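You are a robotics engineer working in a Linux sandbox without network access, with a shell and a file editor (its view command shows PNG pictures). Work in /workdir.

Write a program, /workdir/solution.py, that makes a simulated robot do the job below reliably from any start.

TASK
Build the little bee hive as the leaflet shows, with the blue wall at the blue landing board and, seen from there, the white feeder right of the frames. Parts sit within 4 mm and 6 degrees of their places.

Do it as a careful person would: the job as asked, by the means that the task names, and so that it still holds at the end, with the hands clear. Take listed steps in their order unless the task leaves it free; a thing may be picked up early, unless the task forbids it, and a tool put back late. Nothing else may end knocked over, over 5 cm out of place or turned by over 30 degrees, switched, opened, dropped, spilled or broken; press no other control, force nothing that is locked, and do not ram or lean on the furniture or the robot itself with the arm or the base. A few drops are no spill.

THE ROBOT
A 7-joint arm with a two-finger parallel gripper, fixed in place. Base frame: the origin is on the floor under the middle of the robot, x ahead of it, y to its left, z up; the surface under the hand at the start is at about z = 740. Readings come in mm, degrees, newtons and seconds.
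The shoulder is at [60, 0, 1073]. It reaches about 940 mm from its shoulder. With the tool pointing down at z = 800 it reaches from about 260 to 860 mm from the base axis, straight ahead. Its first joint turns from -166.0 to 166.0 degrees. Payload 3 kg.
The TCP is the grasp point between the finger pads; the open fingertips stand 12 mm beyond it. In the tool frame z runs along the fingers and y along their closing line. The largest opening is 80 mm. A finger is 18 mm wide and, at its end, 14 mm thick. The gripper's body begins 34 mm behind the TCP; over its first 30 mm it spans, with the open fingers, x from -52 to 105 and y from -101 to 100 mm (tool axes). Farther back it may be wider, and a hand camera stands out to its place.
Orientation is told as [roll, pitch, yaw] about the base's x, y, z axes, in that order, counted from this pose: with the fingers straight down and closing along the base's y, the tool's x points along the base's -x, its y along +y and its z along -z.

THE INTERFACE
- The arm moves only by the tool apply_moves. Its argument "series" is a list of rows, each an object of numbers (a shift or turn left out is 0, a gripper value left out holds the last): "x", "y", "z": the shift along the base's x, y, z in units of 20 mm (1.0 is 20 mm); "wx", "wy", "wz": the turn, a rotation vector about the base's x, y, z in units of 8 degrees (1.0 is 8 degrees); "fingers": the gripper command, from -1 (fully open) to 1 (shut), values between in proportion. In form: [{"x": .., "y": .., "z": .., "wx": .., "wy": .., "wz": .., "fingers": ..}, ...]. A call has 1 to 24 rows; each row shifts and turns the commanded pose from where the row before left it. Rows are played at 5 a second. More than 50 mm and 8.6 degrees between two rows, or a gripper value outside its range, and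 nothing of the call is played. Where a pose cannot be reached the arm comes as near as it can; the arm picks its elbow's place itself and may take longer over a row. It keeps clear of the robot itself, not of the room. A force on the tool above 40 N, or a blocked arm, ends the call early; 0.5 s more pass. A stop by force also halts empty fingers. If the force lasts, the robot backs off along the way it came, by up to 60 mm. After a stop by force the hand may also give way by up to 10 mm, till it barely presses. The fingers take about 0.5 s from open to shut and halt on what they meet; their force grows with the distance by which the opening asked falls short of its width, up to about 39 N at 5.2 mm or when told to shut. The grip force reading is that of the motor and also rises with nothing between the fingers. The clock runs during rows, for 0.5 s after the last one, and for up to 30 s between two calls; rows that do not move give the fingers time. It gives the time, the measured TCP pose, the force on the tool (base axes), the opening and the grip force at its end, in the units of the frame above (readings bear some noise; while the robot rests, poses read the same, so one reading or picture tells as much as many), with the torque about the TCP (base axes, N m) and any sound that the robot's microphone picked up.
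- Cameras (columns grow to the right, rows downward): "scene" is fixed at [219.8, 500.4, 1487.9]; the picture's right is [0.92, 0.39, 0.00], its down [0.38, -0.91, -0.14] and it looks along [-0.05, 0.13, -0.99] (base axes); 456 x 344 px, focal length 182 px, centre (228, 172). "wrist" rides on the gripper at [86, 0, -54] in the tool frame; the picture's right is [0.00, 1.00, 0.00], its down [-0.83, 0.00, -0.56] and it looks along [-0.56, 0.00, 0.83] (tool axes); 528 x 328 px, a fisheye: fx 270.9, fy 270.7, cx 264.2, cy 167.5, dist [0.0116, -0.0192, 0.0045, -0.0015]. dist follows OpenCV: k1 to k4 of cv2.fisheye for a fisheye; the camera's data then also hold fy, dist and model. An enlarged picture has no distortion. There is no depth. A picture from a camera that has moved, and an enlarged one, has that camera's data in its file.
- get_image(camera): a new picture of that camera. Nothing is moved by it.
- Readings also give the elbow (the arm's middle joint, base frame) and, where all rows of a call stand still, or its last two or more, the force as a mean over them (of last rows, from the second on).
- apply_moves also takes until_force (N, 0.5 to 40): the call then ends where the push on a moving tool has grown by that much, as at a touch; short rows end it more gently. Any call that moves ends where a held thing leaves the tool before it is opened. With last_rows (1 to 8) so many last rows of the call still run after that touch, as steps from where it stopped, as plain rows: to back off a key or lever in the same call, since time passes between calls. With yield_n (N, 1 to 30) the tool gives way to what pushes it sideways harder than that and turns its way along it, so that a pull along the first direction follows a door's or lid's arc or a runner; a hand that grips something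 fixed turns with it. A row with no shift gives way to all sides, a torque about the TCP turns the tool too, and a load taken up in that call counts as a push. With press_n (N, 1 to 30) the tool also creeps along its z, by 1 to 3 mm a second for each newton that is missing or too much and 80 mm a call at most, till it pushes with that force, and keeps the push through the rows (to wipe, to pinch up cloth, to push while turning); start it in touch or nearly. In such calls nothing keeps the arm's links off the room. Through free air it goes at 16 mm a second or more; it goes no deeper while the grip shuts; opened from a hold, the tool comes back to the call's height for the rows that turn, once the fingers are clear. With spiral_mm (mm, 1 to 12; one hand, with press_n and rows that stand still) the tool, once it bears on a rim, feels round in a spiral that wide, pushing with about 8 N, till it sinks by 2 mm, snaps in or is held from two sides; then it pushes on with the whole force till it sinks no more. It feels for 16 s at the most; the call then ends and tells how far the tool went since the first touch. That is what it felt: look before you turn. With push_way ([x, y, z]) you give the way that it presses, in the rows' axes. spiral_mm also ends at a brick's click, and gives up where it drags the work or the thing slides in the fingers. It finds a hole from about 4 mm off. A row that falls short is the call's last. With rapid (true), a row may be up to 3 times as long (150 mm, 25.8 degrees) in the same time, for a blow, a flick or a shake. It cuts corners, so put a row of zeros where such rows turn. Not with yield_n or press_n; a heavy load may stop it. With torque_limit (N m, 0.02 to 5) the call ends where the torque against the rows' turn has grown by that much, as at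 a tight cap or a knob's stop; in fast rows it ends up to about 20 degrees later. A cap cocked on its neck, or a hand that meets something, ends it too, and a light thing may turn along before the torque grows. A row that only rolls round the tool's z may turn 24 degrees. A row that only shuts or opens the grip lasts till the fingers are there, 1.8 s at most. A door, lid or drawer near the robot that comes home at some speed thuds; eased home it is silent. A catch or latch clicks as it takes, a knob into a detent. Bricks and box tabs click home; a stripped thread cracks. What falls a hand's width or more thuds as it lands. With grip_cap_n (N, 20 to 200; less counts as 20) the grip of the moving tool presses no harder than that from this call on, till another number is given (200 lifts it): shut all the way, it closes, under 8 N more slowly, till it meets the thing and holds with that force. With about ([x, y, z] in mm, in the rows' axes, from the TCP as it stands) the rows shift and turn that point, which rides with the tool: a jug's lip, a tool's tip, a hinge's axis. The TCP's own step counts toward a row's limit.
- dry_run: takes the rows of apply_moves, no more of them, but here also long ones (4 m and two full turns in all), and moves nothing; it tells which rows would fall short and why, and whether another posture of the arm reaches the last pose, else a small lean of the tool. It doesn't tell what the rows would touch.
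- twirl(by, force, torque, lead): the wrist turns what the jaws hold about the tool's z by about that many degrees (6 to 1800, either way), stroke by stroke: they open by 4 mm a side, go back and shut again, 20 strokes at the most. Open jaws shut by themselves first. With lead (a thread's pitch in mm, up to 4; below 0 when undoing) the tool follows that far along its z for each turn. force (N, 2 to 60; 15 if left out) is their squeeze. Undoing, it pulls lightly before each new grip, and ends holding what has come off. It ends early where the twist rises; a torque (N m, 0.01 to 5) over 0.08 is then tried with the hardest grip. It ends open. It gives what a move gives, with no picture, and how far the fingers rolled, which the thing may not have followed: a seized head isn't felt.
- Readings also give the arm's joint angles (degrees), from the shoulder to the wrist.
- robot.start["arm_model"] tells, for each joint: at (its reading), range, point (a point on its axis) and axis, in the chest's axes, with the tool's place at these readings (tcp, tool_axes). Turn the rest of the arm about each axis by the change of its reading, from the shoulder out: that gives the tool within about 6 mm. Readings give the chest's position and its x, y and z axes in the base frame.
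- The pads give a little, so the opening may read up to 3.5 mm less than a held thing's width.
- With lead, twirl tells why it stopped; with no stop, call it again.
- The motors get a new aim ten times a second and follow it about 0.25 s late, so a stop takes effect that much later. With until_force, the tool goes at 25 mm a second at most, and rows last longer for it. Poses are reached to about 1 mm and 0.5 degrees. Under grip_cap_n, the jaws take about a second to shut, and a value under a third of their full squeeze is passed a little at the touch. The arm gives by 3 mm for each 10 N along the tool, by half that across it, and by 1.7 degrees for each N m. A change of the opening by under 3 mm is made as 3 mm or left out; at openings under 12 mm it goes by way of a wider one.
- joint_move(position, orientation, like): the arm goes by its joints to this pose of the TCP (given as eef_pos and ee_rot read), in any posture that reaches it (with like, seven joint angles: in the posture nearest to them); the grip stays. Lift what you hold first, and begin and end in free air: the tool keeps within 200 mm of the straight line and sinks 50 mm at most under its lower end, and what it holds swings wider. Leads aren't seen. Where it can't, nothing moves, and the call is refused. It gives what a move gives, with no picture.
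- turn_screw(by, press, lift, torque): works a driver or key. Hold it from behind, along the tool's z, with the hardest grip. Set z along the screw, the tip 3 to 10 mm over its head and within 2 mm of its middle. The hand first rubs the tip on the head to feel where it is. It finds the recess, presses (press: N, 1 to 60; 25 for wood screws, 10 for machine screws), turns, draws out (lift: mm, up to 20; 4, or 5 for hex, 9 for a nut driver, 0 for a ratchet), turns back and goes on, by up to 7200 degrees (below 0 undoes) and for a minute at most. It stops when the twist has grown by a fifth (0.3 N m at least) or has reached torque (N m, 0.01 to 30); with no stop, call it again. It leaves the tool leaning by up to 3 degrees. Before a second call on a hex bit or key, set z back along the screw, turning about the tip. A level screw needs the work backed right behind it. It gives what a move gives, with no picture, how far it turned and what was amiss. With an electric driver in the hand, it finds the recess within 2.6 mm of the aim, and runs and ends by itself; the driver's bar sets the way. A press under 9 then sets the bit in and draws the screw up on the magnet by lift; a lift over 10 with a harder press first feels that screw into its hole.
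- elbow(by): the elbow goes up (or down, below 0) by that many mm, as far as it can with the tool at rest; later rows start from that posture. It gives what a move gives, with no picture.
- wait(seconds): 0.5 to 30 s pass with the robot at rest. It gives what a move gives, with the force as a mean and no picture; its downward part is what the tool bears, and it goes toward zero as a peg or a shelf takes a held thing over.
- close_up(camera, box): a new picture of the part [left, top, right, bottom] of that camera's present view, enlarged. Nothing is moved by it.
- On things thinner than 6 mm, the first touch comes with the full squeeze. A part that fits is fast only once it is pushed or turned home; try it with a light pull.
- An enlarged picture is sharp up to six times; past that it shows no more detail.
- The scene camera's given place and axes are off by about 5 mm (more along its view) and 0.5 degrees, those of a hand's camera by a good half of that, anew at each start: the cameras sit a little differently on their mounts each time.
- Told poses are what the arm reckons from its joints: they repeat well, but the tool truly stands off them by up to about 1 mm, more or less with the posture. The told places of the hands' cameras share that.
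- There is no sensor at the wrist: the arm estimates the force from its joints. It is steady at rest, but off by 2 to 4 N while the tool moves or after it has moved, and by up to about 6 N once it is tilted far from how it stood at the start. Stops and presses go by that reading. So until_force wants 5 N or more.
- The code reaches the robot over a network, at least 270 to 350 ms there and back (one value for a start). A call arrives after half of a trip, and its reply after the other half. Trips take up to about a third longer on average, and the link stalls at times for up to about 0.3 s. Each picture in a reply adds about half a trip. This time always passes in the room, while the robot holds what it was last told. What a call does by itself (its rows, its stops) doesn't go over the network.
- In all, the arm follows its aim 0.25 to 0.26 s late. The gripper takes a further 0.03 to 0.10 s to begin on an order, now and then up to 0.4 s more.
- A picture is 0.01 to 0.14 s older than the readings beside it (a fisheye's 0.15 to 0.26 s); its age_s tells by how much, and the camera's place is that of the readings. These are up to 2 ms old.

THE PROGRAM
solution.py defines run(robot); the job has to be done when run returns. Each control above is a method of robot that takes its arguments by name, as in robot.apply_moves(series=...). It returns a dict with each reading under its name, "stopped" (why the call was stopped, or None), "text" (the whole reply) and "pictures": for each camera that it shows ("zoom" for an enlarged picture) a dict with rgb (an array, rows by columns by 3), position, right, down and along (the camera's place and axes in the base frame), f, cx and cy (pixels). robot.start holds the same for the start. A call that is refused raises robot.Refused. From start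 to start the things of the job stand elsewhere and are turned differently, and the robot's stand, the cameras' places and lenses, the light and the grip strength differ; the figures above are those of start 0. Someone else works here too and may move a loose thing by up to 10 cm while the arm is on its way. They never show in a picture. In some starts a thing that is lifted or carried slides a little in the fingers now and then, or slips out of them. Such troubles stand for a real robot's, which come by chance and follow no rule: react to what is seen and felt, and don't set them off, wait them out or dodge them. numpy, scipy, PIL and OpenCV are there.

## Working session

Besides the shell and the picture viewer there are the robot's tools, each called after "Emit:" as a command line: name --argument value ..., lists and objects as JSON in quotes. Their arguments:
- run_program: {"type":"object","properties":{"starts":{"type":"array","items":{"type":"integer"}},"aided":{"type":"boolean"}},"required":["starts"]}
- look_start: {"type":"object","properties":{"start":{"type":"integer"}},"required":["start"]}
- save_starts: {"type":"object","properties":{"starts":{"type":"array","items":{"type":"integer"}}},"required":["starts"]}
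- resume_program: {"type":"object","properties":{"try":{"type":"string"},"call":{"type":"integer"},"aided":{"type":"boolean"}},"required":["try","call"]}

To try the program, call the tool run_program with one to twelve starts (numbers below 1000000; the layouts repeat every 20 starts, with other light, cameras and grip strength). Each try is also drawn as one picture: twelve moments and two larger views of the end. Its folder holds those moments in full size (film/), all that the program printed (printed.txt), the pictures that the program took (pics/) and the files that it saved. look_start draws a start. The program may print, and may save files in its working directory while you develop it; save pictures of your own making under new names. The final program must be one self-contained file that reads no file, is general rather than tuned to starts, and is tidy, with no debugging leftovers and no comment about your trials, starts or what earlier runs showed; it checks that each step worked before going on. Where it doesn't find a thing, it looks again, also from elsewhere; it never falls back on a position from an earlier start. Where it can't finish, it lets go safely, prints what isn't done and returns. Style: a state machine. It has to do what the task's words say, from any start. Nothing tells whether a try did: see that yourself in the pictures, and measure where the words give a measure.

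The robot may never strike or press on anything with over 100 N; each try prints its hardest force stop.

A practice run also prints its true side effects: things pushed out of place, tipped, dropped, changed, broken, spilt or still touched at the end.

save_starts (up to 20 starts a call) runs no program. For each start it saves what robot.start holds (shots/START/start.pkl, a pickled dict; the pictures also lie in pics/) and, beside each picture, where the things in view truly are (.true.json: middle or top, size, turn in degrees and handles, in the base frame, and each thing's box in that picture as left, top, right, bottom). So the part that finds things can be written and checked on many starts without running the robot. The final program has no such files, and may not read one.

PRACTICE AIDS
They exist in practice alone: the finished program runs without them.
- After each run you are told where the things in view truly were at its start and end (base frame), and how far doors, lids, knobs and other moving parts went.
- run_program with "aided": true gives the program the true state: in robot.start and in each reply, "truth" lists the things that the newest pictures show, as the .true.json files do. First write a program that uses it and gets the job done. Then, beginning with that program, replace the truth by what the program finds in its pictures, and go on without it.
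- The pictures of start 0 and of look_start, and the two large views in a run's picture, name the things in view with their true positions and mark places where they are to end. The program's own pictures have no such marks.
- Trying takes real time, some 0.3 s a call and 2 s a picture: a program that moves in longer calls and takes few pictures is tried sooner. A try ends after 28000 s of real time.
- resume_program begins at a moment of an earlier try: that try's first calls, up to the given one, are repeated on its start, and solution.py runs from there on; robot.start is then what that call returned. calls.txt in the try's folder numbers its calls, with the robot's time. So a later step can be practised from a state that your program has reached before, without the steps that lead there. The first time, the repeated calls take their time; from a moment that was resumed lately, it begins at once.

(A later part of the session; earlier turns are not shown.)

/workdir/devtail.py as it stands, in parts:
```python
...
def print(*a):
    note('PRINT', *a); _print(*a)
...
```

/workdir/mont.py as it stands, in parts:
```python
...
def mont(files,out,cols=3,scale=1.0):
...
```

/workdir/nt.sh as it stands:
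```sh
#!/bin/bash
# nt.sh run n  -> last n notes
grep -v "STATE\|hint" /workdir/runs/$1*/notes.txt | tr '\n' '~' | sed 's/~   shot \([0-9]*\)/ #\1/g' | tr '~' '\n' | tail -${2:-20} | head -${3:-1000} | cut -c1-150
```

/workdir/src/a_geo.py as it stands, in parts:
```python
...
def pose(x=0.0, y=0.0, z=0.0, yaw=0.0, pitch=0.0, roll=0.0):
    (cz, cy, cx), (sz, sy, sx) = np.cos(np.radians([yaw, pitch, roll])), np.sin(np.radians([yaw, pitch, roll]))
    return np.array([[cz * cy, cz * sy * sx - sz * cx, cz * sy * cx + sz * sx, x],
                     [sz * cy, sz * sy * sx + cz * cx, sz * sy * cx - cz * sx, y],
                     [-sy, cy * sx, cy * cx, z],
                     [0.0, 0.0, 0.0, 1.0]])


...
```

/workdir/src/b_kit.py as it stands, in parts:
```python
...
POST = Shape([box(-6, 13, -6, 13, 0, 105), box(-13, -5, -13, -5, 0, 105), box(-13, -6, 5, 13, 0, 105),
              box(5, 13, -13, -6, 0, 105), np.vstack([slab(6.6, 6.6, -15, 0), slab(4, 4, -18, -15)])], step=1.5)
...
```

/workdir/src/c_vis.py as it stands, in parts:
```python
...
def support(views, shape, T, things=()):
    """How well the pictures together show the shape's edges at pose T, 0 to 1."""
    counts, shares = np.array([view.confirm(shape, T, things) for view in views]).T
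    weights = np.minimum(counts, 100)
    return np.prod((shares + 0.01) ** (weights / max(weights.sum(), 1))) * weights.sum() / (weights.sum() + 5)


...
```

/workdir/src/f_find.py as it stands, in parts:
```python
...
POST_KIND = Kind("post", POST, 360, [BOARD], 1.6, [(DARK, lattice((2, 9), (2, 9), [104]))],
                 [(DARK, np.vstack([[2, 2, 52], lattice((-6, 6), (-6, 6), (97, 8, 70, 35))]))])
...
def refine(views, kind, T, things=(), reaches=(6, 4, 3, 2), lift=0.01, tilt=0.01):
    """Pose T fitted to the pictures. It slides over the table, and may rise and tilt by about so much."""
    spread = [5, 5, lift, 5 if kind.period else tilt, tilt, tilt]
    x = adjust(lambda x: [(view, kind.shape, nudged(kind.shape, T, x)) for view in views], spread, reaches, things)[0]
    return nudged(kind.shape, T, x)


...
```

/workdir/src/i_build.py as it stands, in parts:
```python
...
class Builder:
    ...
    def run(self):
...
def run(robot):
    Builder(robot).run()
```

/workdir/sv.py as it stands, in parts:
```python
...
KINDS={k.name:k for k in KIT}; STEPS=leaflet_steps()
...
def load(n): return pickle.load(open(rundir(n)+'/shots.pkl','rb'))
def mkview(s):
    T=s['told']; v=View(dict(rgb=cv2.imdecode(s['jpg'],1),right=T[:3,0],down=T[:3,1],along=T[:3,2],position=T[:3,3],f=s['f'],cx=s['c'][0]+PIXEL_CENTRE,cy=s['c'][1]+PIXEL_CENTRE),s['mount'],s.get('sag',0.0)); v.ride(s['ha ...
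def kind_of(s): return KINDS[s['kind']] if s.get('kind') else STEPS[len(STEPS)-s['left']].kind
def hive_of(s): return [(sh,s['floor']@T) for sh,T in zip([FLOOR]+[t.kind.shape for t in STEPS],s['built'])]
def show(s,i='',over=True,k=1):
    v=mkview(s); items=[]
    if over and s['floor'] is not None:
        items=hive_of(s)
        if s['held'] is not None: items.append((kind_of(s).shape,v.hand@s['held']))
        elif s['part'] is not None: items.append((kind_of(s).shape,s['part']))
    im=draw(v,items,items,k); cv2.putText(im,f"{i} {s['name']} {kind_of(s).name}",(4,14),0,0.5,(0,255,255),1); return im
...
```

Emit:
run_program --starts '[49,50,51,52,53,54,55,56,57,58,59,60]'

```text
start 49: the program ran to its end; ended at 662 s after 356 calls; force stops 0; side effects: none; picture: runs/020_start49/film.png
truly, at the start (base frame, mm): hive floor board middle [439.0, -352.0, 752.0], turned 95.0 degrees; corner post middle [593.0, -260.0, 807.0], turned -90.0 degrees; corner post middle [593.0, -320.0, 807.0], turned 0.0 degrees; corner post middle [593.0, -380.0, 807.0], turned -90.0 degrees; corner post middle [593.0, -440.0, 807.0], turned 0.0 degrees; end wall middle [284.0, -70.0, 798.0], turned -90.0 degrees; end wall middle [330.0, -70.0, 798.0], turned -90.0 degrees; notched wall middle [376.0, -70.0, 798.0], turned -90.0 degrees; entrance wall middle [422.0, -70.0, 798.0], turned -90.0 degrees; comb frame middle [553.0, 34.0, 796.0], turned -90.0 degrees; comb frame middle [553.0, -13.0, 796.0], turned -90.0 degrees; comb frame middle [553.0, -60.0, 796.0], turned -90.0 degrees; comb frame middle [553.0, -107.0, 796.0], turned -90.0 degrees; syrup feeder middle [553.0, -154.0, 798.0], turned -90.0 degrees; entrance block middle [276.0, -279.0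, 752.0], turned 169.0 degrees; crown board middle [320.0, -623.0, 751.0], turned -80.0 degrees
truly, at the end (base frame, mm): hive floor board middle [439.0, -353.0, 752.0], turned 96.0 degrees; corner post middle [479.0, -249.0, 807.0], turned 7.0 degrees; corner post middle [348.0, -262.0, 807.0], turned 96.0 degrees; corner post middle [369.0, -461.0, 807.0], turned -174.0 degrees; corner post middle [500.0, -447.0, 807.0], turned -84.0 degrees; end wall middle [413.0, -255.0, 816.0], turned 6.0 degrees; end wall middle [435.0, -454.0, 816.0], turned 6.0 degrees; notched wall middle [358.0, -362.0, 816.0], turned 96.0 degrees; entrance wall middle [490.0, -348.0, 816.0], turned -84.0 degrees; comb frame middle [553.0, 34.0, 796.0], turned -90.0 degrees; comb frame middle [553.0, -13.0, 796.0], turned -90.0 degrees; comb frame middle [553.0, -60.0, 796.0], turned -90.0 degrees; comb frame middle [553.0, -107.0, 796.0], turned -90.0 degrees; syrup feeder middle [553.0, -154.0, 798.0], turned -90.0 degrees; entrance block middle [271.0, -203.0, 752.0], turned -153.0 degrees; crown board middle [320.0, -623.0, 751.0], turned -80.0 degrees
entrance block: the arm was stopped: stopped in row 4: the held thing left the tool; the commanded pose is now the measured one
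entrance block: there is no way to move it
entrance block: there is no way to move it
entrance block: there is no way to move it
entrance block: there is no way to move it
entrance block: there is no way to move it
Not done: entrance block, frame, frame, frame, frame, feeder, crown board, plug, roof
t=662 cpu=101 shots=81

start 50: the program ran to its end; ended at 757 s after 446 calls; force stops 1, the hardest at 40 N; side effects: none; picture: runs/020_start50/film.png
truly, at the start (base frame, mm): hive floor board middle [338.0, 458.0, 752.0], turned -4.0 degrees; corner post middle [260.0, 643.0, 807.0], turned 0.0 degrees; corner post middle [320.0, 643.0, 807.0], turned 90.0 degrees; corner post middle [380.0, 643.0, 807.0], turned 0.0 degrees; corner post middle [440.0, 643.0, 807.0], turned 90.0 degrees; end wall middle [70.0, 334.0, 798.0], turned 0.0 degrees; end wall middle [70.0, 380.0, 798.0], turned 0.0 degrees; notched wall middle [70.0, 426.0, 798.0], turned 0.0 degrees; entrance wall middle [70.0, 472.0, 798.0], turned 0.0 degrees; comb frame middle [-34.0, 603.0, 796.0], turned 0.0 degrees; comb frame middle [13.0, 603.0, 796.0], turned 0.0 degrees; comb frame middle [60.0, 603.0, 796.0], turned 0.0 degrees; comb frame middle [107.0, 603.0, 796.0], turned 0.0 degrees; syrup feeder middle [154.0, 603.0, 798.0], turned 0.0 degrees; entrance block middle [518.0, 384.0, 752.0], turned 145.0 degrees; crown board middle [726.0, 371.0, 751.0], turned -176.0 degrees
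truly, at the end (base frame, mm): hive floor board middle [338.0, 458.0, 752.0], turned -4.0 degrees; corner post middle [434.0, 399.0, 807.0], turned -94.0 degrees; corner post middle [245.0, 546.0, 807.0], turned 86.0 degrees; corner post middle [444.0, 531.0, 807.0], turned 86.0 degrees; corner post middle [235.0, 415.0, 807.0], turned 175.0 degrees; end wall middle [70.0, 334.0, 798.0], turned 0.0 degrees; end wall middle [70.0, 380.0, 798.0], turned 0.0 degrees; notched wall middle [71.0, 421.0, 798.0], turned 0.0 degrees; entrance wall middle [70.0, 477.0, 798.0], turned 0.0 degrees; comb frame middle [-34.0, 603.0, 796.0], turned 0.0 degrees; comb frame middle [13.0, 603.0, 796.0], turned 0.0 degrees; comb frame middle [60.0, 603.0, 796.0], turned 0.0 degrees; comb frame middle [107.0, 603.0, 796.0], turned 0.0 degrees; syrup feeder middle [154.0, 603.0, 798.0], turned 0.0 degrees; entrance block middle [518.0, 384.0, 752.0], turned 145.0 degrees; crown board middle [726.0, 371.0, 751.0], turned -176.0 degrees
notched wall: it does not go in
notched wall: it does not go in
notched wall: it does not go in
notched wall: it does not go in
notched wall: it does not go in
notched wall: it has moved
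notched wall: it does not go in
Not done: notched wall, end wall, end wall, blue wall, entrance block, frame, frame, frame, frame, feeder, crown board, plug, roof
t=757 cpu=67 shots=91

start 51: the program ran to its end; ended at 1123 s after 657 calls; force stops 0; side effects: none; picture: runs/020_start51/film.png
truly, at the start (base frame, mm): hive floor board middle [628.0, 204.0, 752.0], turned -45.0 degrees; corner post middle [674.0, 377.0, 807.0], turned -45.0 degrees; corner post middle [716.0, 334.0, 807.0], turned 45.0 degrees; corner post middle [759.0, 292.0, 807.0], turned -45.0 degrees; corner post middle [801.0, 250.0, 807.0], turned 45.0 degrees; end wall middle [321.0, 293.0, 798.0], turned -45.0 degrees; end wall middle [354.0, 325.0, 798.0], turned -45.0 degrees; notched wall middle [386.0, 358.0, 798.0], turned -45.0 degrees; entrance wall middle [419.0, 390.0, 798.0], turned -45.0 degrees; comb frame middle [438.0, 556.0, 796.0], turned -45.0 degrees; comb frame middle [471.0, 523.0, 796.0], turned -45.0 degrees; comb frame middle [504.0, 490.0, 796.0], turned -45.0 degrees; comb frame middle [537.0, 457.0, 796.0], turned -45.0 degrees; syrup feeder middle [571.0, 424.0, 798.0], turned -45.0 degrees; entrance block middle [400.0, 199.0, 752.0], turned 162.0 degrees; crown board middle [754.0, -47.0, 751.0], turned -39.0 degrees
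truly, at the end (base frame, mm): hive floor board middle [628.0, 204.0, 752.0], turned -45.0 degrees; corner post middle [614.0, 332.0, 808.0], turned 45.0 degrees; corner post middle [662.0, 97.0, 807.0], turned -135.0 degrees; corner post middle [521.0, 239.0, 808.0], turned 135.0 degrees; end wall middle [568.0, 286.0, 816.0], turned -135.0 degrees; entrance wall middle [592.0, 169.0, 816.0], turned -45.0 degrees; entrance block middle [588.0, 165.0, 776.0], turned -45.0 degrees; hive roof middle [640.0, 215.0, 903.0], turned 135.0 degrees
entrance block: it has moved
The hive is built.
t=1123 cpu=94 shots=134

start 52: the program ran to its end; ended at 1236 s after 698 calls; force stops 0; side effects: none; picture: runs/020_start52/film.png
truly, at the start (base frame, mm): hive floor board middle [327.0, 606.0, 752.0], turned 0.0 degrees; corner post middle [210.0, 743.0, 807.0], turned 0.0 degrees; corner post middle [270.0, 743.0, 807.0], turned 90.0 degrees; corner post middle [330.0, 743.0, 807.0], turned 0.0 degrees; corner post middle [390.0, 743.0, 807.0], turned 90.0 degrees; end wall middle [20.0, 434.0, 798.0], turned 0.0 degrees; end wall middle [20.0, 480.0, 798.0], turned 0.0 degrees; notched wall middle [20.0, 526.0, 798.0], turned 0.0 degrees; entrance wall middle [20.0, 572.0, 798.0], turned 0.0 degrees; comb frame middle [-84.0, 703.0, 796.0], turned 0.0 degrees; comb frame middle [-37.0, 703.0, 796.0], turned 0.0 degrees; comb frame middle [10.0, 703.0, 796.0], turned 0.0 degrees; comb frame middle [57.0, 703.0, 796.0], turned 0.0 degrees; syrup feeder middle [104.0, 703.0, 798.0], turned 0.0 degrees; entrance block middle [331.0, 450.0, 752.0], turned 2.0 degrees; crown board middle [598.0, 470.0, 751.0], turned 4.0 degrees
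truly, at the end (base frame, mm): hive floor board middle [327.0, 607.0, 752.0], turned 0.0 degrees; corner post middle [427.0, 555.0, 807.0], turned -90.0 degrees; corner post middle [227.0, 556.0, 807.0], turned 180.0 degrees; entrance wall middle [327.0, 556.0, 816.0], turned 180.0 degrees; entrance block middle [327.0, 550.0, 776.0], turned -1.0 degrees; hive roof middle [329.0, 621.0, 903.0], turned 180.0 degrees
blue wall: it does not go in
blue wall: it has moved
The hive is built.
t=1236 cpu=106 shots=140

start 53: the program ran to its end; ended at 1292 s after 715 calls; force stops 0; side effects: none; picture: runs/020_start53/film.png
truly, at the start (base frame, mm): hive floor board middle [453.0, -438.0, 752.0], turned -89.0 degrees; corner post middle [593.0, -360.0, 807.0], turned -90.0 degrees; corner post middle [593.0, -420.0, 807.0], turned 0.0 degrees; corner post middle [593.0, -480.0, 807.0], turned -90.0 degrees; corner post middle [593.0, -540.0, 807.0], turned 0.0 degrees; end wall middle [284.0, -170.0, 798.0], turned -90.0 degrees; end wall middle [330.0, -170.0, 798.0], turned -90.0 degrees; notched wall middle [376.0, -170.0, 798.0], turned -90.0 degrees; entrance wall middle [422.0, -170.0, 798.0], turned -90.0 degrees; comb frame middle [553.0, -66.0, 796.0], turned -90.0 degrees; comb frame middle [553.0, -113.0, 796.0], turned -90.0 degrees; comb frame middle [553.0, -160.0, 796.0], turned -90.0 degrees; comb frame middle [553.0, -207.0, 796.0], turned -90.0 degrees; syrup feeder middle [553.0, -254.0, 798.0], turned -90.0 degrees; entrance block middle [297.0, -272.0, 752.0], turned 17.0 degrees; crown board middle [332.0, -755.0, 751.0], turned -90.0 degrees
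truly, at the end (base frame, mm): hive floor board middle [454.0, -437.0, 752.0], turned -89.0 degrees; corner post middle [405.0, -538.0, 807.0], turned -179.0 degrees; corner post middle [532.0, -335.0, 807.0], turned 1.0 degrees; corner post middle [400.0, -338.0, 807.0], turned 91.0 degrees; end wall middle [467.0, -337.0, 816.0], turned 1.0 degrees; entrance wall middle [403.0, -438.0, 816.0], turned 91.0 degrees; entrance block middle [398.0, -438.0, 776.0], turned -89.0 degrees; hive roof middle [470.0, -436.0, 903.0], turned 92.0 degrees
The hive is built.
t=1292 cpu=144 shots=154

start 54: the program ran to its end; ended at 1553 s after 860 calls; force stops 0; side effects: none; picture: runs/020_start54/film.png
truly, at the start (base frame, mm): hive floor board middle [288.0, 535.0, 752.0], turned 2.0 degrees; corner post middle [210.0, 693.0, 807.0], turned 0.0 degrees; corner post middle [270.0, 693.0, 807.0], turned 90.0 degrees; corner post middle [330.0, 693.0, 807.0], turned 0.0 degrees; corner post middle [390.0, 693.0, 807.0], turned 90.0 degrees; end wall middle [20.0, 384.0, 798.0], turned 0.0 degrees; end wall middle [20.0, 430.0, 798.0], turned 0.0 degrees; notched wall middle [20.0, 476.0, 798.0], turned 0.0 degrees; entrance wall middle [20.0, 522.0, 798.0], turned 0.0 degrees; comb frame middle [-84.0, 653.0, 796.0], turned 0.0 degrees; comb frame middle [-37.0, 653.0, 796.0], turned 0.0 degrees; comb frame middle [10.0, 653.0, 796.0], turned 0.0 degrees; comb frame middle [57.0, 653.0, 796.0], turned 0.0 degrees; syrup feeder middle [104.0, 653.0, 798.0], turned 0.0 degrees; entrance block middle [140.0, 372.0, 752.0], turned -100.0 degrees; crown board middle [586.0, 436.0, 751.0], turned 0.0 degrees
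truly, at the end (base frame, mm): hive floor board middle [287.0, 536.0, 752.0], turned 2.0 degrees; corner post middle [389.0, 489.0, 807.0], turned -88.0 degrees; corner post middle [189.0, 480.0, 808.0], turned -178.0 degrees; entrance wall middle [289.0, 485.0, 816.0], turned -178.0 degrees; entrance block middle [289.0, 479.0, 776.0], turned 2.0 degrees; hive roof middle [289.0, 551.0, 904.0], turned -178.0 degrees
roof: it has moved
roof: it does not go home
roof: it does not go home
The hive is built.
t=1553 cpu=180 shots=196

start 55: the program ran to its end; ended at 1298 s after 761 calls; force stops 1, the hardest at 40 N; side effects: none; picture: runs/020_start55/film.png
truly, at the start (base frame, mm): hive floor board middle [435.0, -418.0, 752.0], turned -93.0 degrees; corner post middle [593.0, -310.0, 807.0], turned -90.0 degrees; corner post middle [593.0, -370.0, 807.0], turned 0.0 degrees; corner post middle [593.0, -430.0, 807.0], turned -90.0 degrees; corner post middle [593.0, -490.0, 807.0], turned 0.0 degrees; end wall middle [284.0, -120.0, 798.0], turned -90.0 degrees; end wall middle [330.0, -120.0, 798.0], turned -90.0 degrees; notched wall middle [376.0, -120.0, 798.0], turned -90.0 degrees; entrance wall middle [422.0, -120.0, 798.0], turned -90.0 degrees; comb frame middle [553.0, -16.0, 796.0], turned -90.0 degrees; comb frame middle [553.0, -63.0, 796.0], turned -90.0 degrees; comb frame middle [553.0, -110.0, 796.0], turned -90.0 degrees; comb frame middle [553.0, -157.0, 796.0], turned -90.0 degrees; syrup feeder middle [675.0, -203.0, 784.0], turned -176.0 degrees; entrance block middle [236.0, -257.0, 752.0], turned 86.0 degrees; crown board middle [359.0, -702.0, 751.0], turned -80.0 degrees
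truly, at the end (base frame, mm): hive floor board middle [437.0, -419.0, 752.0], turned -93.0 degrees; corner post middle [391.0, -317.0, 808.0], turned 87.0 degrees; corner post middle [524.0, -324.0, 808.0], turned -3.0 degrees; corner post middle [513.0, -524.0, 808.0], turned -93.0 degrees; corner post middle [380.0, -517.0, 808.0], turned 177.0 degrees; entrance wall middle [385.0, -416.0, 816.0], turned -93.0 degrees; entrance block middle [380.0, -416.0, 776.0], turned -93.0 degrees; hive roof middle [451.0, -420.0, 904.0], turned 87.0 degrees
entrance block: the arm fell short
entrance block: the arm was stopped: the force on the tool passed its limit at 40 N (the readings are from after the stop); the commanded pose is now the measured one
frame: it does not go home
frame: it has moved
The hive is built.
t=1297 cpu=127 shots=152

start 56: the program ran to its end; ended at 1468 s after 810 calls; force stops 0; side effects: none; picture: runs/020_start56/film.png
truly, at the start (base frame, mm): hive floor board middle [357.0, 532.0, 752.0], turned -2.0 degrees; corner post middle [260.0, 693.0, 807.0], turned 0.0 degrees; corner post middle [320.0, 693.0, 807.0], turned 90.0 degrees; corner post middle [380.0, 693.0, 807.0], turned 0.0 degrees; corner post middle [440.0, 693.0, 807.0], turned 90.0 degrees; end wall middle [70.0, 384.0, 798.0], turned 0.0 degrees; end wall middle [70.0, 430.0, 798.0], turned 0.0 degrees; notched wall middle [70.0, 476.0, 798.0], turned 0.0 degrees; entrance wall middle [70.0, 522.0, 798.0], turned 0.0 degrees; comb frame middle [-34.0, 653.0, 796.0], turned 0.0 degrees; comb frame middle [13.0, 653.0, 796.0], turned 0.0 degrees; comb frame middle [60.0, 653.0, 796.0], turned 0.0 degrees; comb frame middle [107.0, 653.0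, 796.0], turned 0.0 degrees; syrup feeder middle [154.0, 653.0, 798.0], turned 0.0 degrees; entrance block middle [169.0, 384.0, 752.0], turned 76.0 degrees; crown board middle [692.0, 449.0, 751.0], turned 3.0 degrees
truly, at the end (base frame, mm): hive floor board middle [357.0, 529.0, 752.0], turned -1.0 degrees; corner post middle [456.0, 475.0, 807.0], turned -91.0 degrees; corner post middle [256.0, 480.0, 808.0], turned 178.0 degrees; entrance wall middle [355.0, 478.0, 816.0], turned -2.0 degrees; entrance block middle [355.0, 471.0, 776.0], turned -1.0 degrees; hive roof middle [357.0, 544.0, 904.0], turned 178.0 degrees
frame: it does not go home
frame: it has moved
frame: the arm was stopped: stopped in row 3: the held thing left the tool; the commanded pose is now the measured one
The hive is built.
t=1467 cpu=203 shots=179

start 57: the program ran to its end; ended at 1160 s after 632 calls; force stops 1, the hardest at 40 N; side effects: none; picture: runs/020_start57/film.png
truly, at the start (base frame, mm): hive floor board middle [558.0, 265.0, 752.0], turned -45.0 degrees; corner post middle [603.0, 448.0, 807.0], turned -45.0 degrees; corner post middle [645.0, 405.0, 807.0], turned 45.0 degrees; corner post middle [688.0, 363.0, 807.0], turned -45.0 degrees; corner post middle [730.0, 321.0, 807.0], turned 45.0 degrees; end wall middle [250.0, 364.0, 798.0], turned -45.0 degrees; end wall middle [283.0, 396.0, 798.0], turned -45.0 degrees; notched wall middle [315.0, 429.0, 798.0], turned -45.0 degrees; entrance wall middle [348.0, 461.0, 798.0], turned -45.0 degrees; comb frame middle [367.0, 627.0, 796.0], turned -45.0 degrees; comb frame middle [400.0, 594.0, 796.0], turned -45.0 degrees; comb frame middle [433.0, 561.0, 796.0], turned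 -45.0 degrees; comb frame middle [466.0, 528.0, 796.0], turned -45.0 degrees; syrup feeder middle [500.0, 494.0, 798.0], turned -45.0 degrees; entrance block middle [344.0, 302.0, 752.0], turned 3.0 degrees; crown board middle [686.0, 27.0, 751.0], turned -44.0 degrees
truly, at the end (base frame, mm): hive floor board middle [560.0, 269.0, 752.0], turned -46.0 degrees; corner post middle [593.0, 161.0, 807.0], turned -136.0 degrees; corner post middle [688.0, 253.0, 807.0], turned -46.0 degrees; corner post middle [548.0, 397.0, 808.0], turned 44.0 degrees; corner post middle [452.0, 306.0, 808.0], turned 134.0 degrees; end wall middle [500.0, 352.0, 817.0], turned 44.0 degrees; end wall middle [641.0, 207.0, 816.0], turned -135.0 degrees; notched wall middle [618.0, 325.0, 816.0], turned -46.0 degrees; entrance wall middle [555.0, 291.0, 822.0], turned -39.0 degrees; comb frame middle [367.0, 627.0, 796.0], turned -45.0 degrees; comb frame middle [400.0, 595.0, 842.0], turned -45.0 degrees; comb frame middle [433.0, 561.0, 796.0], turned -45.0 degrees; comb frame middle [466.0, 528.0, 796.0], turned -45.0 degrees; syrup feeder middle [500.0, 494.0, 798.0], turned -45.0 degrees; entrance block middle [520.0, 231.0, 776.0], turned -47.0 degrees; hive roof middle [889.0, 166.0, 785.0], turned -52.0 degrees
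end wall: it does not go in
entrance block: it has moved
entrance block: it has moved
frame: it does not go home
frame: it does not go in
frame: the arm was stopped: stopped in row 4: the force on the tool passed its limit at 40 N (the readings are from after the stop); the commanded pose is now the measured one
frame: the hive is not where it was
frame: the hive is not where it was
frame: the hive is not where it was
Not done: frame, frame, frame, frame, feeder, crown board, plug, roof
t=1160 cpu=150 shots=141

start 58: the program ran to its end; ended at 915 s after 486 calls; force stops 0; side effects: none; picture: runs/020_start58/film.png
truly, at the start (base frame, mm): hive floor board middle [330.0, 551.0, 752.0], turned -3.0 degrees; corner post middle [260.0, 693.0, 807.0], turned 0.0 degrees; corner post middle [320.0, 693.0, 807.0], turned 90.0 degrees; corner post middle [380.0, 693.0, 807.0], turned 0.0 degrees; corner post middle [440.0, 693.0, 807.0], turned 90.0 degrees; end wall middle [70.0, 384.0, 798.0], turned 0.0 degrees; end wall middle [70.0, 430.0, 798.0], turned 0.0 degrees; notched wall middle [70.0, 476.0, 798.0], turned 0.0 degrees; entrance wall middle [70.0, 522.0, 798.0], turned 0.0 degrees; comb frame middle [-34.0, 653.0, 796.0], turned 0.0 degrees; comb frame middle [13.0, 653.0, 796.0], turned 0.0 degrees; comb frame middle [60.0, 653.0, 796.0], turned 0.0 degrees; comb frame middle [107.0, 653.0, 796.0], turned 0.0 degrees; syrup feeder middle [154.0, 653.0, 798.0], turned 0.0 degrees; entrance block middle [498.0, 452.0, 752.0], turned 30.0 degrees; crown board middle [676.0, 423.0, 751.0], turned 0.0 degrees
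truly, at the end (base frame, mm): hive floor board middle [330.0, 551.0, 752.0], turned -3.0 degrees; corner post middle [234.0, 637.0, 808.0], turned 87.0 degrees; corner post middle [434.0, 627.0, 807.0], turned -3.0 degrees; corner post middle [427.0, 495.0, 807.0], turned -93.0 degrees; corner post middle [227.0, 505.0, 808.0], turned 177.0 degrees; end wall middle [230.0, 571.0, 816.0], turned 87.0 degrees; end wall middle [430.0, 561.0, 816.0], turned -93.0 degrees; notched wall middle [333.0, 632.0, 816.0], turned -3.0 degrees; entrance wall middle [327.0, 500.0, 816.0], turned 177.0 degrees; comb frame middle [258.0, 571.0, 823.0], turned 177.0 degrees; comb frame middle [294.0, 569.0, 823.0], turned -3.0 degrees; comb frame middle [330.0, 567.0, 823.0], turned -3.0 degrees; comb frame middle [123.0, 652.0, 796.0], turned 2.0 degrees; syrup feeder middle [154.0, 653.0, 798.0], turned 0.0 degrees; entrance block middle [326.0, 494.0, 776.0], turned -4.0 degrees; crown board middle [676.0, 423.0, 751.0], turned 0.0 degrees
entrance block: it has moved
frame: the arm was stopped: stopped in row 4: the held thing left the tool; the commanded pose is now the measured one
frame: there is no way to move it
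frame: there is no way to move it
frame: there is no way to move it
frame: there is no way to move it
frame: there is no way to move it
Not done: frame, feeder, crown board, plug, roof
t=914 cpu=103 shots=108

start 59: the program ran to its end; ended at 1125 s after 560 calls; force stops 0; side effects: none; picture: runs/020_start59/film.png
truly, at the start (base frame, mm): hive floor board middle [333.0, 470.0, 752.0], turned 91.0 degrees; corner post middle [210.0, 643.0, 807.0], turned 0.0 degrees; corner post middle [270.0, 643.0, 807.0], turned 90.0 degrees; corner post middle [330.0, 643.0, 807.0], turned 0.0 degrees; corner post middle [390.0, 643.0, 807.0], turned 90.0 degrees; end wall middle [20.0, 334.0, 798.0], turned 0.0 degrees; end wall middle [20.0, 380.0, 798.0], turned 0.0 degrees; notched wall middle [20.0, 426.0, 798.0], turned 0.0 degrees; entrance wall middle [20.0, 472.0, 798.0], turned 0.0 degrees; comb frame middle [-84.0, 603.0, 796.0], turned 0.0 degrees; comb frame middle [-37.0, 603.0, 796.0], turned 0.0 degrees; comb frame middle [10.0, 603.0, 796.0], turned 0.0 degrees; comb frame middle [57.0, 603.0, 796.0], turned 0.0 degrees; syrup feeder middle [104.0, 603.0, 798.0], turned 0.0 degrees; entrance block middle [139.0, 368.0, 752.0], turned 156.0 degrees; crown board middle [587.0, 378.0, 751.0], turned -7.0 degrees
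truly, at the end (base frame, mm): hive floor board middle [327.0, 470.0, 752.0], turned 92.0 degrees; corner post middle [249.0, 368.0, 807.0], turned -178.0 degrees; corner post middle [381.0, 372.0, 807.0], turned -88.0 degrees; corner post middle [243.0, 568.0, 807.0], turned 92.0 degrees; corner post middle [375.0, 572.0, 807.0], turned 2.0 degrees; end wall middle [309.0, 570.0, 816.0], turned -178.0 degrees; end wall middle [314.0, 370.0, 816.0], turned 2.0 degrees; notched wall middle [246.0, 468.0, 816.0], turned -88.0 degrees; entrance wall middle [377.0, 472.0, 816.0], turned 92.0 degrees; comb frame middle [-84.0, 603.0, 796.0], turned 0.0 degrees; comb frame middle [-37.0, 603.0, 796.0], turned 0.0 degrees; comb frame middle [10.0, 603.0, 796.0], turned 0.0 degrees; comb frame middle [57.0, 603.0, 796.0], turned 0.0 degrees; syrup feeder middle [104.0, 603.0, 798.0], turned 0.0 degrees; entrance block middle [386.0, 473.0, 776.0], turned 92.0 degrees; crown board middle [587.0, 378.0, 751.0], turned -7.0 degrees
end wall: the arm was stopped: stopped in row 1: the held thing left the tool; the commanded pose is now the measured one
entrance block: it has moved
entrance block: the arm was stopped: stopped in row 4: the held thing left the tool; the commanded pose is now the measured one
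entrance block: the arm fell short
entrance block: it is not to be seen
entrance block: it is not to be seen
Not done: entrance block, frame, frame, frame, frame, feeder, crown board, plug, roof
t=1125 cpu=191 shots=148

start 60: the program ran to its end; ended at 1023 s after 580 calls; force stops 0; side effects: none; picture: runs/020_start60/film.png
truly, at the start (base frame, mm): hive floor board middle [274.0, 540.0, 752.0], turned 91.0 degrees; corner post middle [210.0, 693.0, 807.0], turned 0.0 degrees; corner post middle [270.0, 693.0, 807.0], turned 90.0 degrees; corner post middle [330.0, 693.0, 807.0], turned 0.0 degrees; corner post middle [390.0, 693.0, 807.0], turned 90.0 degrees; end wall middle [20.0, 384.0, 798.0], turned 0.0 degrees; end wall middle [20.0, 430.0, 798.0], turned 0.0 degrees; notched wall middle [20.0, 476.0, 798.0], turned 0.0 degrees; entrance wall middle [20.0, 522.0, 798.0], turned 0.0 degrees; comb frame middle [-84.0, 653.0, 796.0], turned 0.0 degrees; comb frame middle [-37.0, 653.0, 796.0], turned 0.0 degrees; comb frame middle [10.0, 653.0, 796.0], turned 0.0 degrees; comb frame middle [57.0, 653.0, 796.0], turned 0.0 degrees; syrup feeder middle [104.0, 653.0, 798.0], turned 0.0 degrees; entrance block middle [432.0, 463.0, 752.0], turned 56.0 degrees; crown board middle [607.0, 436.0, 751.0], turned -4.0 degrees
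truly, at the end (base frame, mm): hive floor board middle [275.0, 541.0, 752.0], turned 91.0 degrees; corner post middle [196.0, 439.0, 807.0], turned -179.0 degrees; corner post middle [191.0, 639.0, 807.0], turned 91.0 degrees; corner post middle [323.0, 642.0, 807.0], turned 1.0 degrees; corner post middle [328.0, 442.0, 807.0], turned -89.0 degrees; end wall middle [262.0, 441.0, 816.0], turned 1.0 degrees; end wall middle [257.0, 640.0, 816.0], turned 2.0 degrees; notched wall middle [194.0, 540.0, 816.0], turned 91.0 degrees; entrance wall middle [326.0, 542.0, 816.0], turned -89.0 degrees; comb frame middle [-84.0, 653.0, 796.0], turned 0.0 degrees; comb frame middle [-37.0, 653.0, 796.0], turned 0.0 degrees; comb frame middle [10.0, 653.0, 796.0], turned 0.0 degrees; comb frame middle [57.0, 653.0, 796.0], turned 0.0 degrees; syrup feeder middle [104.0, 653.0, 798.0], turned 0.0 degrees; entrance block middle [410.0, 536.0, 752.0], turned 62.0 degrees; crown board middle [607.0, 436.0, 751.0], turned -4.0 degrees
entrance block: it has moved
entrance block: it has moved
entrance block: it has moved
entrance block: it has moved
entrance block: it has moved
entrance block: it has moved
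Not done: entrance block, frame, frame, frame, frame, feeder, crown board, plug, roof
t=1023 cpu=105 shots=137
```

```bash
cd /workdir && ./nt.sh 020_start50 2000 | awk '/plan notched/{p=1} p' | head -42 | cut -c1-130; echo ------; ./nt.sh 020_start60 2000 | awk '/plan entrance/{p=1} p' | head -40 | cut -c1-130
```

```text
329 plan notched wall build 0.06 0. [0.,0.,86.] 0. 0. #45
337 there 0.87 [-0.58,-0.03,0.] 0.05 #46
340 there 0.88 [-0.44,-0.24,0.] -0.02
349 gap False 9. [0.26,0.3] [-2.8,-0.3,0.7] #47
357 held 0.86 [0.05,-0.16,0.01] 0.28 False
357 hive 0. 0.89 [-0.19,-0.59] 0. #48
359 held 0.86 [0.05,-0.15,0.01] 0.28 False
359 hive 0. 0.9 [0.24,0.24] -0.01
367 entry [0.,0.] False 98.73 [-2.7,-3.1,3.3] [0.2,-0.35,-0.01] #49
367 held 0.89 [6.07,-0.07,0.4] 3.88 True
370 PRINT notched wall: it does not go in #50
375 held 0.94 [0.6,-0.18,-0.02] 0.35 False #51
377 held 0.85 [0.75,-0.21,-0.04] 0.44 False
384 entry [1.7,0.] False 95.71 [0.,-0.2,1.7] [0.1,0.06,0.23]
390 slide None 3.81 [-1.4,-1.4,0.3] [0.05,0.02,0.23]
392 seat True 0.11 [-0.7,-0.2,1.2] [-0.19,-0.04,-0.14]
399 plan notched wall build 0.04 0. [0.,0.,86.] 0. 0. #52
403 there 0.86 [2.86,-0.38,0.] 0.13 #53
405 there 0.89 [-0.24,0.25,0.] 0.02
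415 gap False 9. [0.5,0.25] [-0.8,-0.3,1.] #54
422 held 0.83 [-0.43,-0.17,0.16] 0.21 False
422 hive 0. 0.88 [-0.03,-0.04] 0.02 #55
424 held 0.86 [-0.43,-0.18,0.16] 0.21 False
424 hive 0. 0.87 [-0.02,0.2] -0.03
430 entry [1.7,0.] False 98.13 [-1.7,-1.2,5.7] [-0.21,-0.01,0.03] #56
430 held 0.84 [6.34,-0.1,0.56] 4.41 True
432 PRINT notched wall: it does not go in #57
437 held 0.94 [0.69,-0.19,-0.02] 0.42 False #58
439 held 0.86 [0.79,-0.24,-0.02] 0.48 False
444 entry [0.,0.] False 96.65 [-0.4,0.3,2.2] [-0.05,0.01,0.3]
450 slide None 2.95 [-1.2,-1.1,2.3] [-0.05,-0.04,0.15]
452 seat True -0.15 [-0.7,-0.6,2.3] [0.05,-0.08,0.1]
460 plan notched wall build 0.19 0. [0.,0.,86.] 0. 0. #59
467 there 0.83 [1.58,-0.03,0.] -0.09 #60
469 there 0.89 [0.22,0.,-0.] 0.02
477 gap False 9. [0.2,0.02] [0.,0.,1.3] #61
488 held 0.86 [-0.88,0.2,0.28] 0.13 False
488 hive 0. 0.89 [-0.13,-0.46] 0.01 #62
490 held 0.83 [-0.88,0.21,0.29] 0.14 False
490 hive 0. 0.88 [-0.01,0.15] 0.01
498 entry [-1.7,0.] False 97.83 [-2.5,-0.8,2.4] [-0.04,-0.33,0.04] #63
498 held 0.94 [-7.39,0.19,0.74] 4.36 True
------
606 plan entrance block build 2.31 0.05 [0.,-16.5,18.] 30. 0. #81
612 there 0.84 [0.72,-1.05,0.] 0.03 #82
614 there 0.12 [-0.34,-0.33,-0.] -0.15
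614 PRINT entrance block: it has moved #83 #84 #85 #86
632 seek 0.72 [431.71,465.23,739.06] 55.73 1.22
632 hive 0. 0.78 [-0.21,-0.13] -0.05
632 plan entrance block set down 1. 0. [0.,-4.,17.] 0. 0. #87
643 there 0.82 [-0.61,-0.5,0.02] 0. #88
645 there 0.84 [-0.4,0.14,0.01] -0.44
655 gap False 56. [0.29,0.55] [-1.1,0.3,0.6] #89
663 held 0.94 [-1.17,-1.1,0.72] 1.15 False #90
666 held 0.98 [-1.34,-1.02,0.69] 1.22 False
670 entry [0.,0.] False 31.64 [0.2,0.,-0.6] [0.08,-0.13,0.17]
672 slide None 3.74 [0.3,0.,1.8] [0.08,-0.12,0.02]
675 seat True -0.56 [-0.7,-0.5,1.7] [0.1,-0.16,0.27]
682 plan entrance block build 2.31 0.05 [0.,-16.5,18.] 30. 0. #91
690 there 0.83 [1.95,-0.39,0.] 0.21 #92
693 there 0.12 [0.19,-0.12,-0.] 0.14
693 PRINT entrance block: it has moved #93 #94 #95 #96
710 seek 0.74 [431.56,466.79,739.26] 56.03 1.48
710 hive 0. 0.79 [-0.02,0.09] 0.02
710 plan entrance block set down 1. 0. [0.,-4.,17.] 0. 0. #97
722 there 0.82 [-0.4,-0.41,0.01] -0.22 #98
724 there 0.84 [-0.53,0.14,0.01] -0.37
734 gap False 56. [0.91,0.16] [0.,0.1,0.3] #99
742 held 0.91 [-1.21,-1.47,1.58] 1.31 False #100
744 held 0.94 [-1.4,-1.4,1.58] 1.45 False
749 entry [0.,0.] False 30.34 [-0.2,0.4,1.2] [0.04,-0.14,0.23]
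751 slide None 3.94 [0.,-0.8,1.6] [0.28,-0.09,0.18]
754 seat True -1.26 [-0.3,0.1,1.2] [-0.07,0.01,0.01]
761 plan entrance block build 2.31 0.05 [0.,-16.5,18.] 30. 0. #101
769 there 0.83 [1.75,-0.33,0.] 1.06 #102
771 there 0.11 [0.09,-0.16,-0.] -0.24
771 PRINT entrance block: it has moved #103 #104 #105 #106
789 seek 0.73 [431.71,466.73,738.8] 56.74 1.31
789 hive 0. 0.77 [0.11,0.07] -0.
789 plan entrance block set down 0. 0. [0.,-4.,17.] 0. 0. #107
801 there 0.85 [-0.54,-0.22,0.01] -0.13 #108
803 there 0.84 [-0.66,-0.04,0.01] -0.53
813 gap False 56. [0.98,0.27] [0.6,0.,1.7] #109
```

```bash
cd /workdir && export OMP_NUM_THREADS=1 && cat > t41.py <<'EOF'
from sv import *
A=load('020_start50'); B=load('020_start60')
mont([show(A[48],48),show(A[49],49),show(A[63],63),show(B[81],81),show(B[82],82),show(B[82],82,False)],'pics/m.png',3,0.8)
EOF
python t41.py; ./nt.sh 020_start50 2000 | grep "entry\|verify\|stray\|seat" | head -16; ./nt.sh 020_start50 2000 | awk '/^498 held/{p=1} p' | grep "entry\|held\|PRINT" | head -30 | cut -c1-120
```

```text
168 stray [-0.,-0.01,0.]
176 entry [0.,0.] False 9.13 [-1.,0.8,0.5] [-0.17,-0.07,0.17]
179 seat True 0.13 [0.,0.8,1.4] [-0.04,0.12,0.24] #29
186 verify True 0.89 [0.67,-0.27,-1.55] -0.3
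216 stray [-0.14,-1.86,0.]
223 entry [0.,0.] False 9.03 [-1.6,-0.7,0.8] [0.,0.08,0.09]
227 seat True -0.37 [-2.2,-1.,1.1] [0.11,0.02,-0.07] #34
234 verify True 0.82 [0.01,0.7,-2.53] 0.63
262 stray [1.05,-0.12,0.]
270 entry [0.,0.] False 9.23 [-1.,-1.2,1.4] [0.13,0.03,0.11]
274 seat True -0.87 [-0.4,-0.3,1.5] [-0.11,0.21,-0.01] #39
281 verify True 0.92 [-0.04,0.41,-1.85] -0.34
311 stray [-0.64,-0.14,0.]
318 entry [0.,0.] False 8.23 [-1.2,-1.1,-0.3] [0.19,0.06,0.16]
322 seat True 0.53 [-1.9,-1.3,1.4] [0.04,-0.07,-0.03] #44
329 verify True 0.83 [-0.11,-0.42,-1.03] -0.35
498 held 0.94 [-7.39,0.19,0.74] 4.36 True
501 PRINT notched wall: it does not go in #64
509 held 0.82 [0.11,0.11,0.05] 0.09 False #65
511 held 0.81 [0.12,0.08,0.04] 0.1 False
519 entry [0.,1.7] False 96.05 [-1.8,-0.5,0.1] [0.09,-0.07,0.3]
561 held 0.81 [-0.31,0.2,-0.08] 0.18 False
564 held 0.83 [-0.31,0.22,-0.09] 0.18 False
570 entry [0.,1.7] False 97.73 [-2.1,0.6,5.1] [-0.27,-0.18,0.03] #70
570 held 0.88 [-6.94,0.16,0.33] 4.37 True
573 PRINT notched wall: it does not go in #71
581 held 0.92 [-0.32,0.14,0.03] 0.2 False #72
583 held 0.89 [-0.35,0.12,0.04] 0.21 False
590 entry [0.,0.] False 96.98 [-2.5,0.3,0.7] [0.05,-0.05,0.15]
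632 held 0.86 [0.32,-0.17,0.5] 0.13 False
634 held 0.86 [0.32,-0.16,0.51] 0.13 False
640 entry [0.,-1.7] True 104.33 [-3.1,-1.,1.7] [0.12,-0.22,0.29] #77
640 held 0.87 [0.22,-0.21,0.56] 0.14 False
643 PRINT notched wall: it does not go in #78
648 held 0.93 [0.08,-0.27,0.61] 0.16 False #79
650 held 0.91 [0.11,-0.34,0.61] 0.16 False
656 entry [1.7,1.7] False 96.33 [-2.,-1.,-0.1] [0.02,0.11,0.07]
675 PRINT notched wall: it has moved
703 held 0.88 [-0.73,0.06,-3.04] 0.48 False
705 held 0.87 [-0.57,0.86,-3.06] 0.8 False
712 entry [1.7,1.7] True 107.93 [-1.7,-2.8,2.8] [0.42,0.07,0.18] #85
712 held 0.84 [-0.51,0.75,-3.04] 0.64 False #86
715 held 0.87 [-0.47,0.61,-3.04] 0.55 False
717 held 0.88 [-0.46,0.44,-3.03] 0.47 False
724 entry [-1.7,-1.7] False 98.73 [-3.3,-0.4,5.6] [-0.09,-0.16,0.23] #88
724 held 0.99 [8.72,0.16,-2.33] 5.93 True
```

View /workdir/pics/m.png

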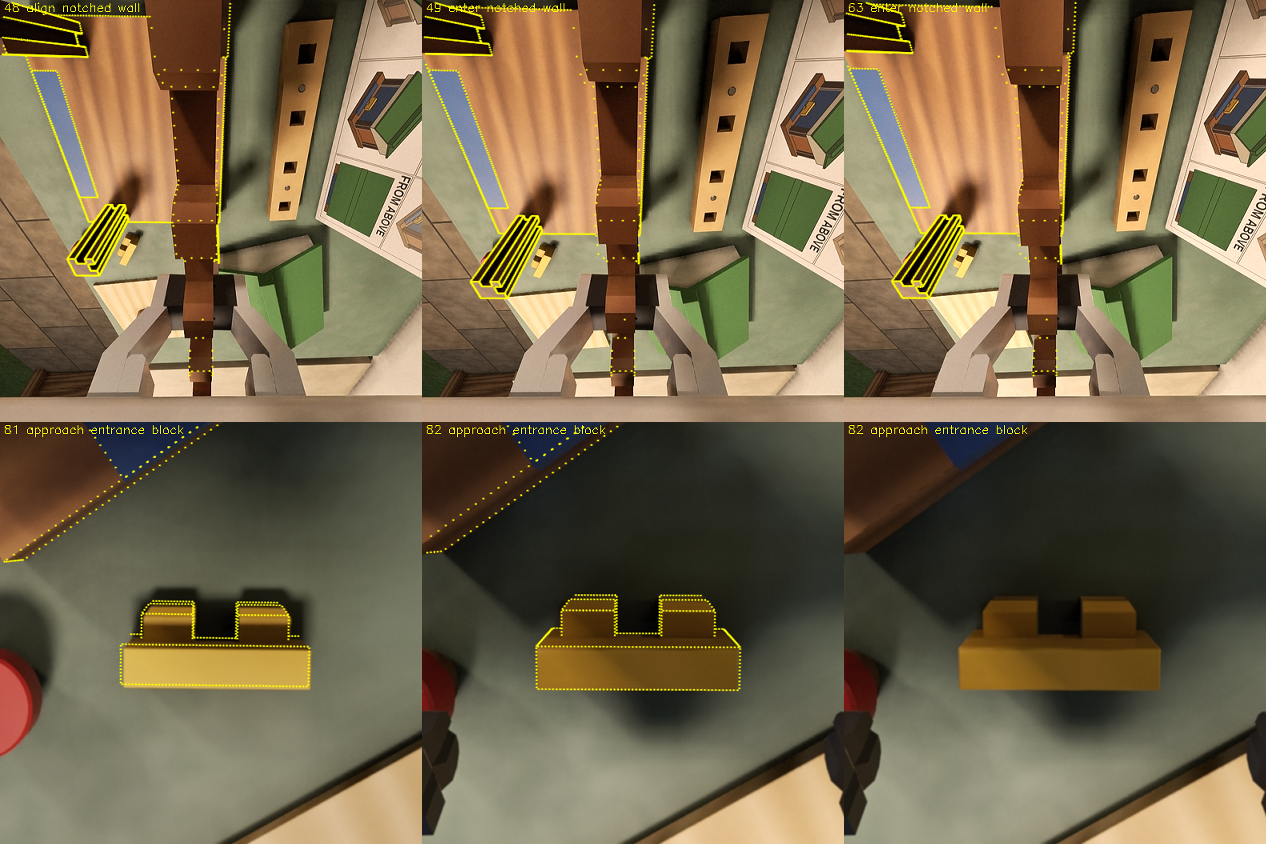

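```bash
cd /workdir && export OMP_NUM_THREADS=1 && cat > t42.py <<'EOF'
from sv import *
def work(run):
    S=load(run); out=[]
    for i,s in enumerate(S[:70]):
        if s['name']=='approach' and S[i+1]['name']=='approach' and S[i+2]['name']=='align' and kind_of(s) is POST_KIND:
            line=f"{run[-2:]}{i:3d}"
            js=[i,i+1]+[next(j for j in range(i,i+20) if S[j]['name']=='verify')]
            for j in js:
                t=S[j]; v=mkview(t); T=t['part']
                things=hive_of(t)+[(KINDS[n].shape,U) for n,U in t['loose'] if not np.allclose(U,T)]
                b=[support([v],POST,refine([v],POST_KIND,T@pose(yaw=a),things,(9,6,4,3,2),lift=1.5),things) for a in (0,90,180,270)]
                line+=' | '+' '.join(f'{x:.2f}' for x in b)+('*' if np.argmax(b) else ' ')
            out.append(line)
    return '\n'.join(out)
from multiprocessing import Pool
with Pool(2) as p: print('\n'.join(p.map(work,sys.argv[1:],1)))
EOF
python t42.py 020_start50 020_start49 020_start51 020_start52 020_start54 020_start56 020_start58 020_start60; grep "examined post" runs/020_start50/notes.txt
```

```text
50 25 | 0.90 0.78 0.68 0.81  | 0.88 0.81 0.74 0.83  | 0.92 0.80 0.72 0.87 
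50 30 | 0.85 0.90 0.83 0.74* | 0.86 0.93 0.82 0.73* | 0.84 0.93 0.78 0.68*
50 35 | 0.91 0.81 0.69 0.78  | 0.89 0.83 0.73 0.82  | 0.95 0.86 0.70 0.82 
50 40 | 0.89 0.77 0.67 0.83  | 0.90 0.79 0.71 0.82  | 0.86 0.71 0.67 0.81 
49 29 | 0.92 0.85 0.72 0.81  | 0.88 0.81 0.73 0.82  | 0.92 0.84 0.70 0.79 
49 34 | 0.90 0.79 0.69 0.83  | 0.91 0.81 0.72 0.81  | 0.86 0.70 0.64 0.79 
49 39 | 0.91 0.78 0.62 0.77  | 0.86 0.79 0.70 0.78  | 0.95 0.82 0.55 0.70 
49 44 | 0.91 0.80 0.70 0.83  | 0.93 0.83 0.74 0.85  | 0.91 0.76 0.67 0.84 
51 28 | 0.89 0.80 0.70 0.81  | 0.91 0.81 0.72 0.87  | 0.92 0.79 0.68 0.84 
51 33 | 0.93 0.83 0.73 0.85  | 0.91 0.82 0.73 0.85  | 0.95 0.81 0.72 0.87 
51 38 | 0.91 0.83 0.70 0.81  | 0.92 0.82 0.70 0.79  | 0.93 0.88 0.74 0.81 
51 43 | 0.96 0.85 0.47 0.54  | 0.96 0.87 0.50 0.54  | 0.91 0.81 0.54 0.63 
52 30 | 0.87 0.75 0.69 0.79  | 0.93 0.82 0.72 0.87  | 0.89 0.78 0.69 0.83 
52 35 | 0.94 0.79 0.70 0.86  | 0.90 0.84 0.74 0.83  | 0.95 0.80 0.72 0.88 
52 40 | 0.91 0.83 0.70 0.80  | 0.89 0.82 0.69 0.80  | 0.95 0.87 0.73 0.82 
52 45 | 0.90 0.80 0.71 0.86  | 0.92 0.81 0.75 0.87  | 0.87 0.77 0.67 0.79 
54 40 | 0.85 0.76 0.66 0.76  | 0.86 0.78 0.69 0.78  | 0.84 0.76 0.67 0.76 
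54 45 | 0.91 0.78 0.70 0.85  | 0.90 0.83 0.73 0.83  | 0.87 0.71 0.54 0.74 
54 54 | 0.89 0.80 0.66 0.77  | 0.88 0.79 0.68 0.78  | 0.88 0.73 0.61 0.80 
56 29 | 0.85 0.75 0.67 0.80  | 0.90 0.79 0.71 0.86  | 0.90 0.78 0.68 0.82 
56 34 | 0.93 0.81 0.71 0.85  | 0.90 0.82 0.74 0.84  | 0.90 0.75 0.66 0.82 
56 39 | 0.92 0.85 0.72 0.81  | 0.92 0.86 0.73 0.82  | 0.92 0.85 0.73 0.81 
56 44 | 0.95 0.86 0.48 0.53  | 0.93 0.86 0.50 0.53  | 0.89 0.80 0.46 0.54 
58 29 | 0.93 0.83 0.72 0.85  | 0.93 0.84 0.73 0.86  | 0.92 0.78 0.67 0.85 
58 34 | 0.92 0.81 0.70 0.86  | 0.91 0.85 0.76 0.84  | 0.93 0.77 0.67 0.83 
58 39 | 0.91 0.82 0.70 0.80  | 0.91 0.85 0.73 0.82  | 0.94 0.87 0.71 0.82 
58 44 | 0.94 0.81 0.71 0.85  | 0.93 0.84 0.74 0.85  | 0.89 0.73 0.65 0.82 
60 29 | 0.87 0.72 0.62 0.79  | 0.89 0.83 0.74 0.82  | 0.78 0.72 0.59 0.70 
60 34 | 0.90 0.81 0.70 0.83  | 0.89 0.80 0.72 0.80  | 0.87 0.73 0.62 0.80 
60 39 | 0.90 0.79 0.69 0.81  | 0.84 0.77 0.68 0.80  | 0.87 0.78 0.68 0.79 
60 44 | 0.88 0.78 0.42 0.51  | 0.86 0.78 0.45 0.52  | 0.91 0.80 0.49 0.58 
124 examined post 0.78 [440.23,642.95,764.] 90.62
130 examined post 0.85 [260.57,642.93,764.] 0.14
130 examined post 0.82 [320.72,642.91,764.] 90.99
130 examined post 0.8 [380.15,642.71,764.] -89.8
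```

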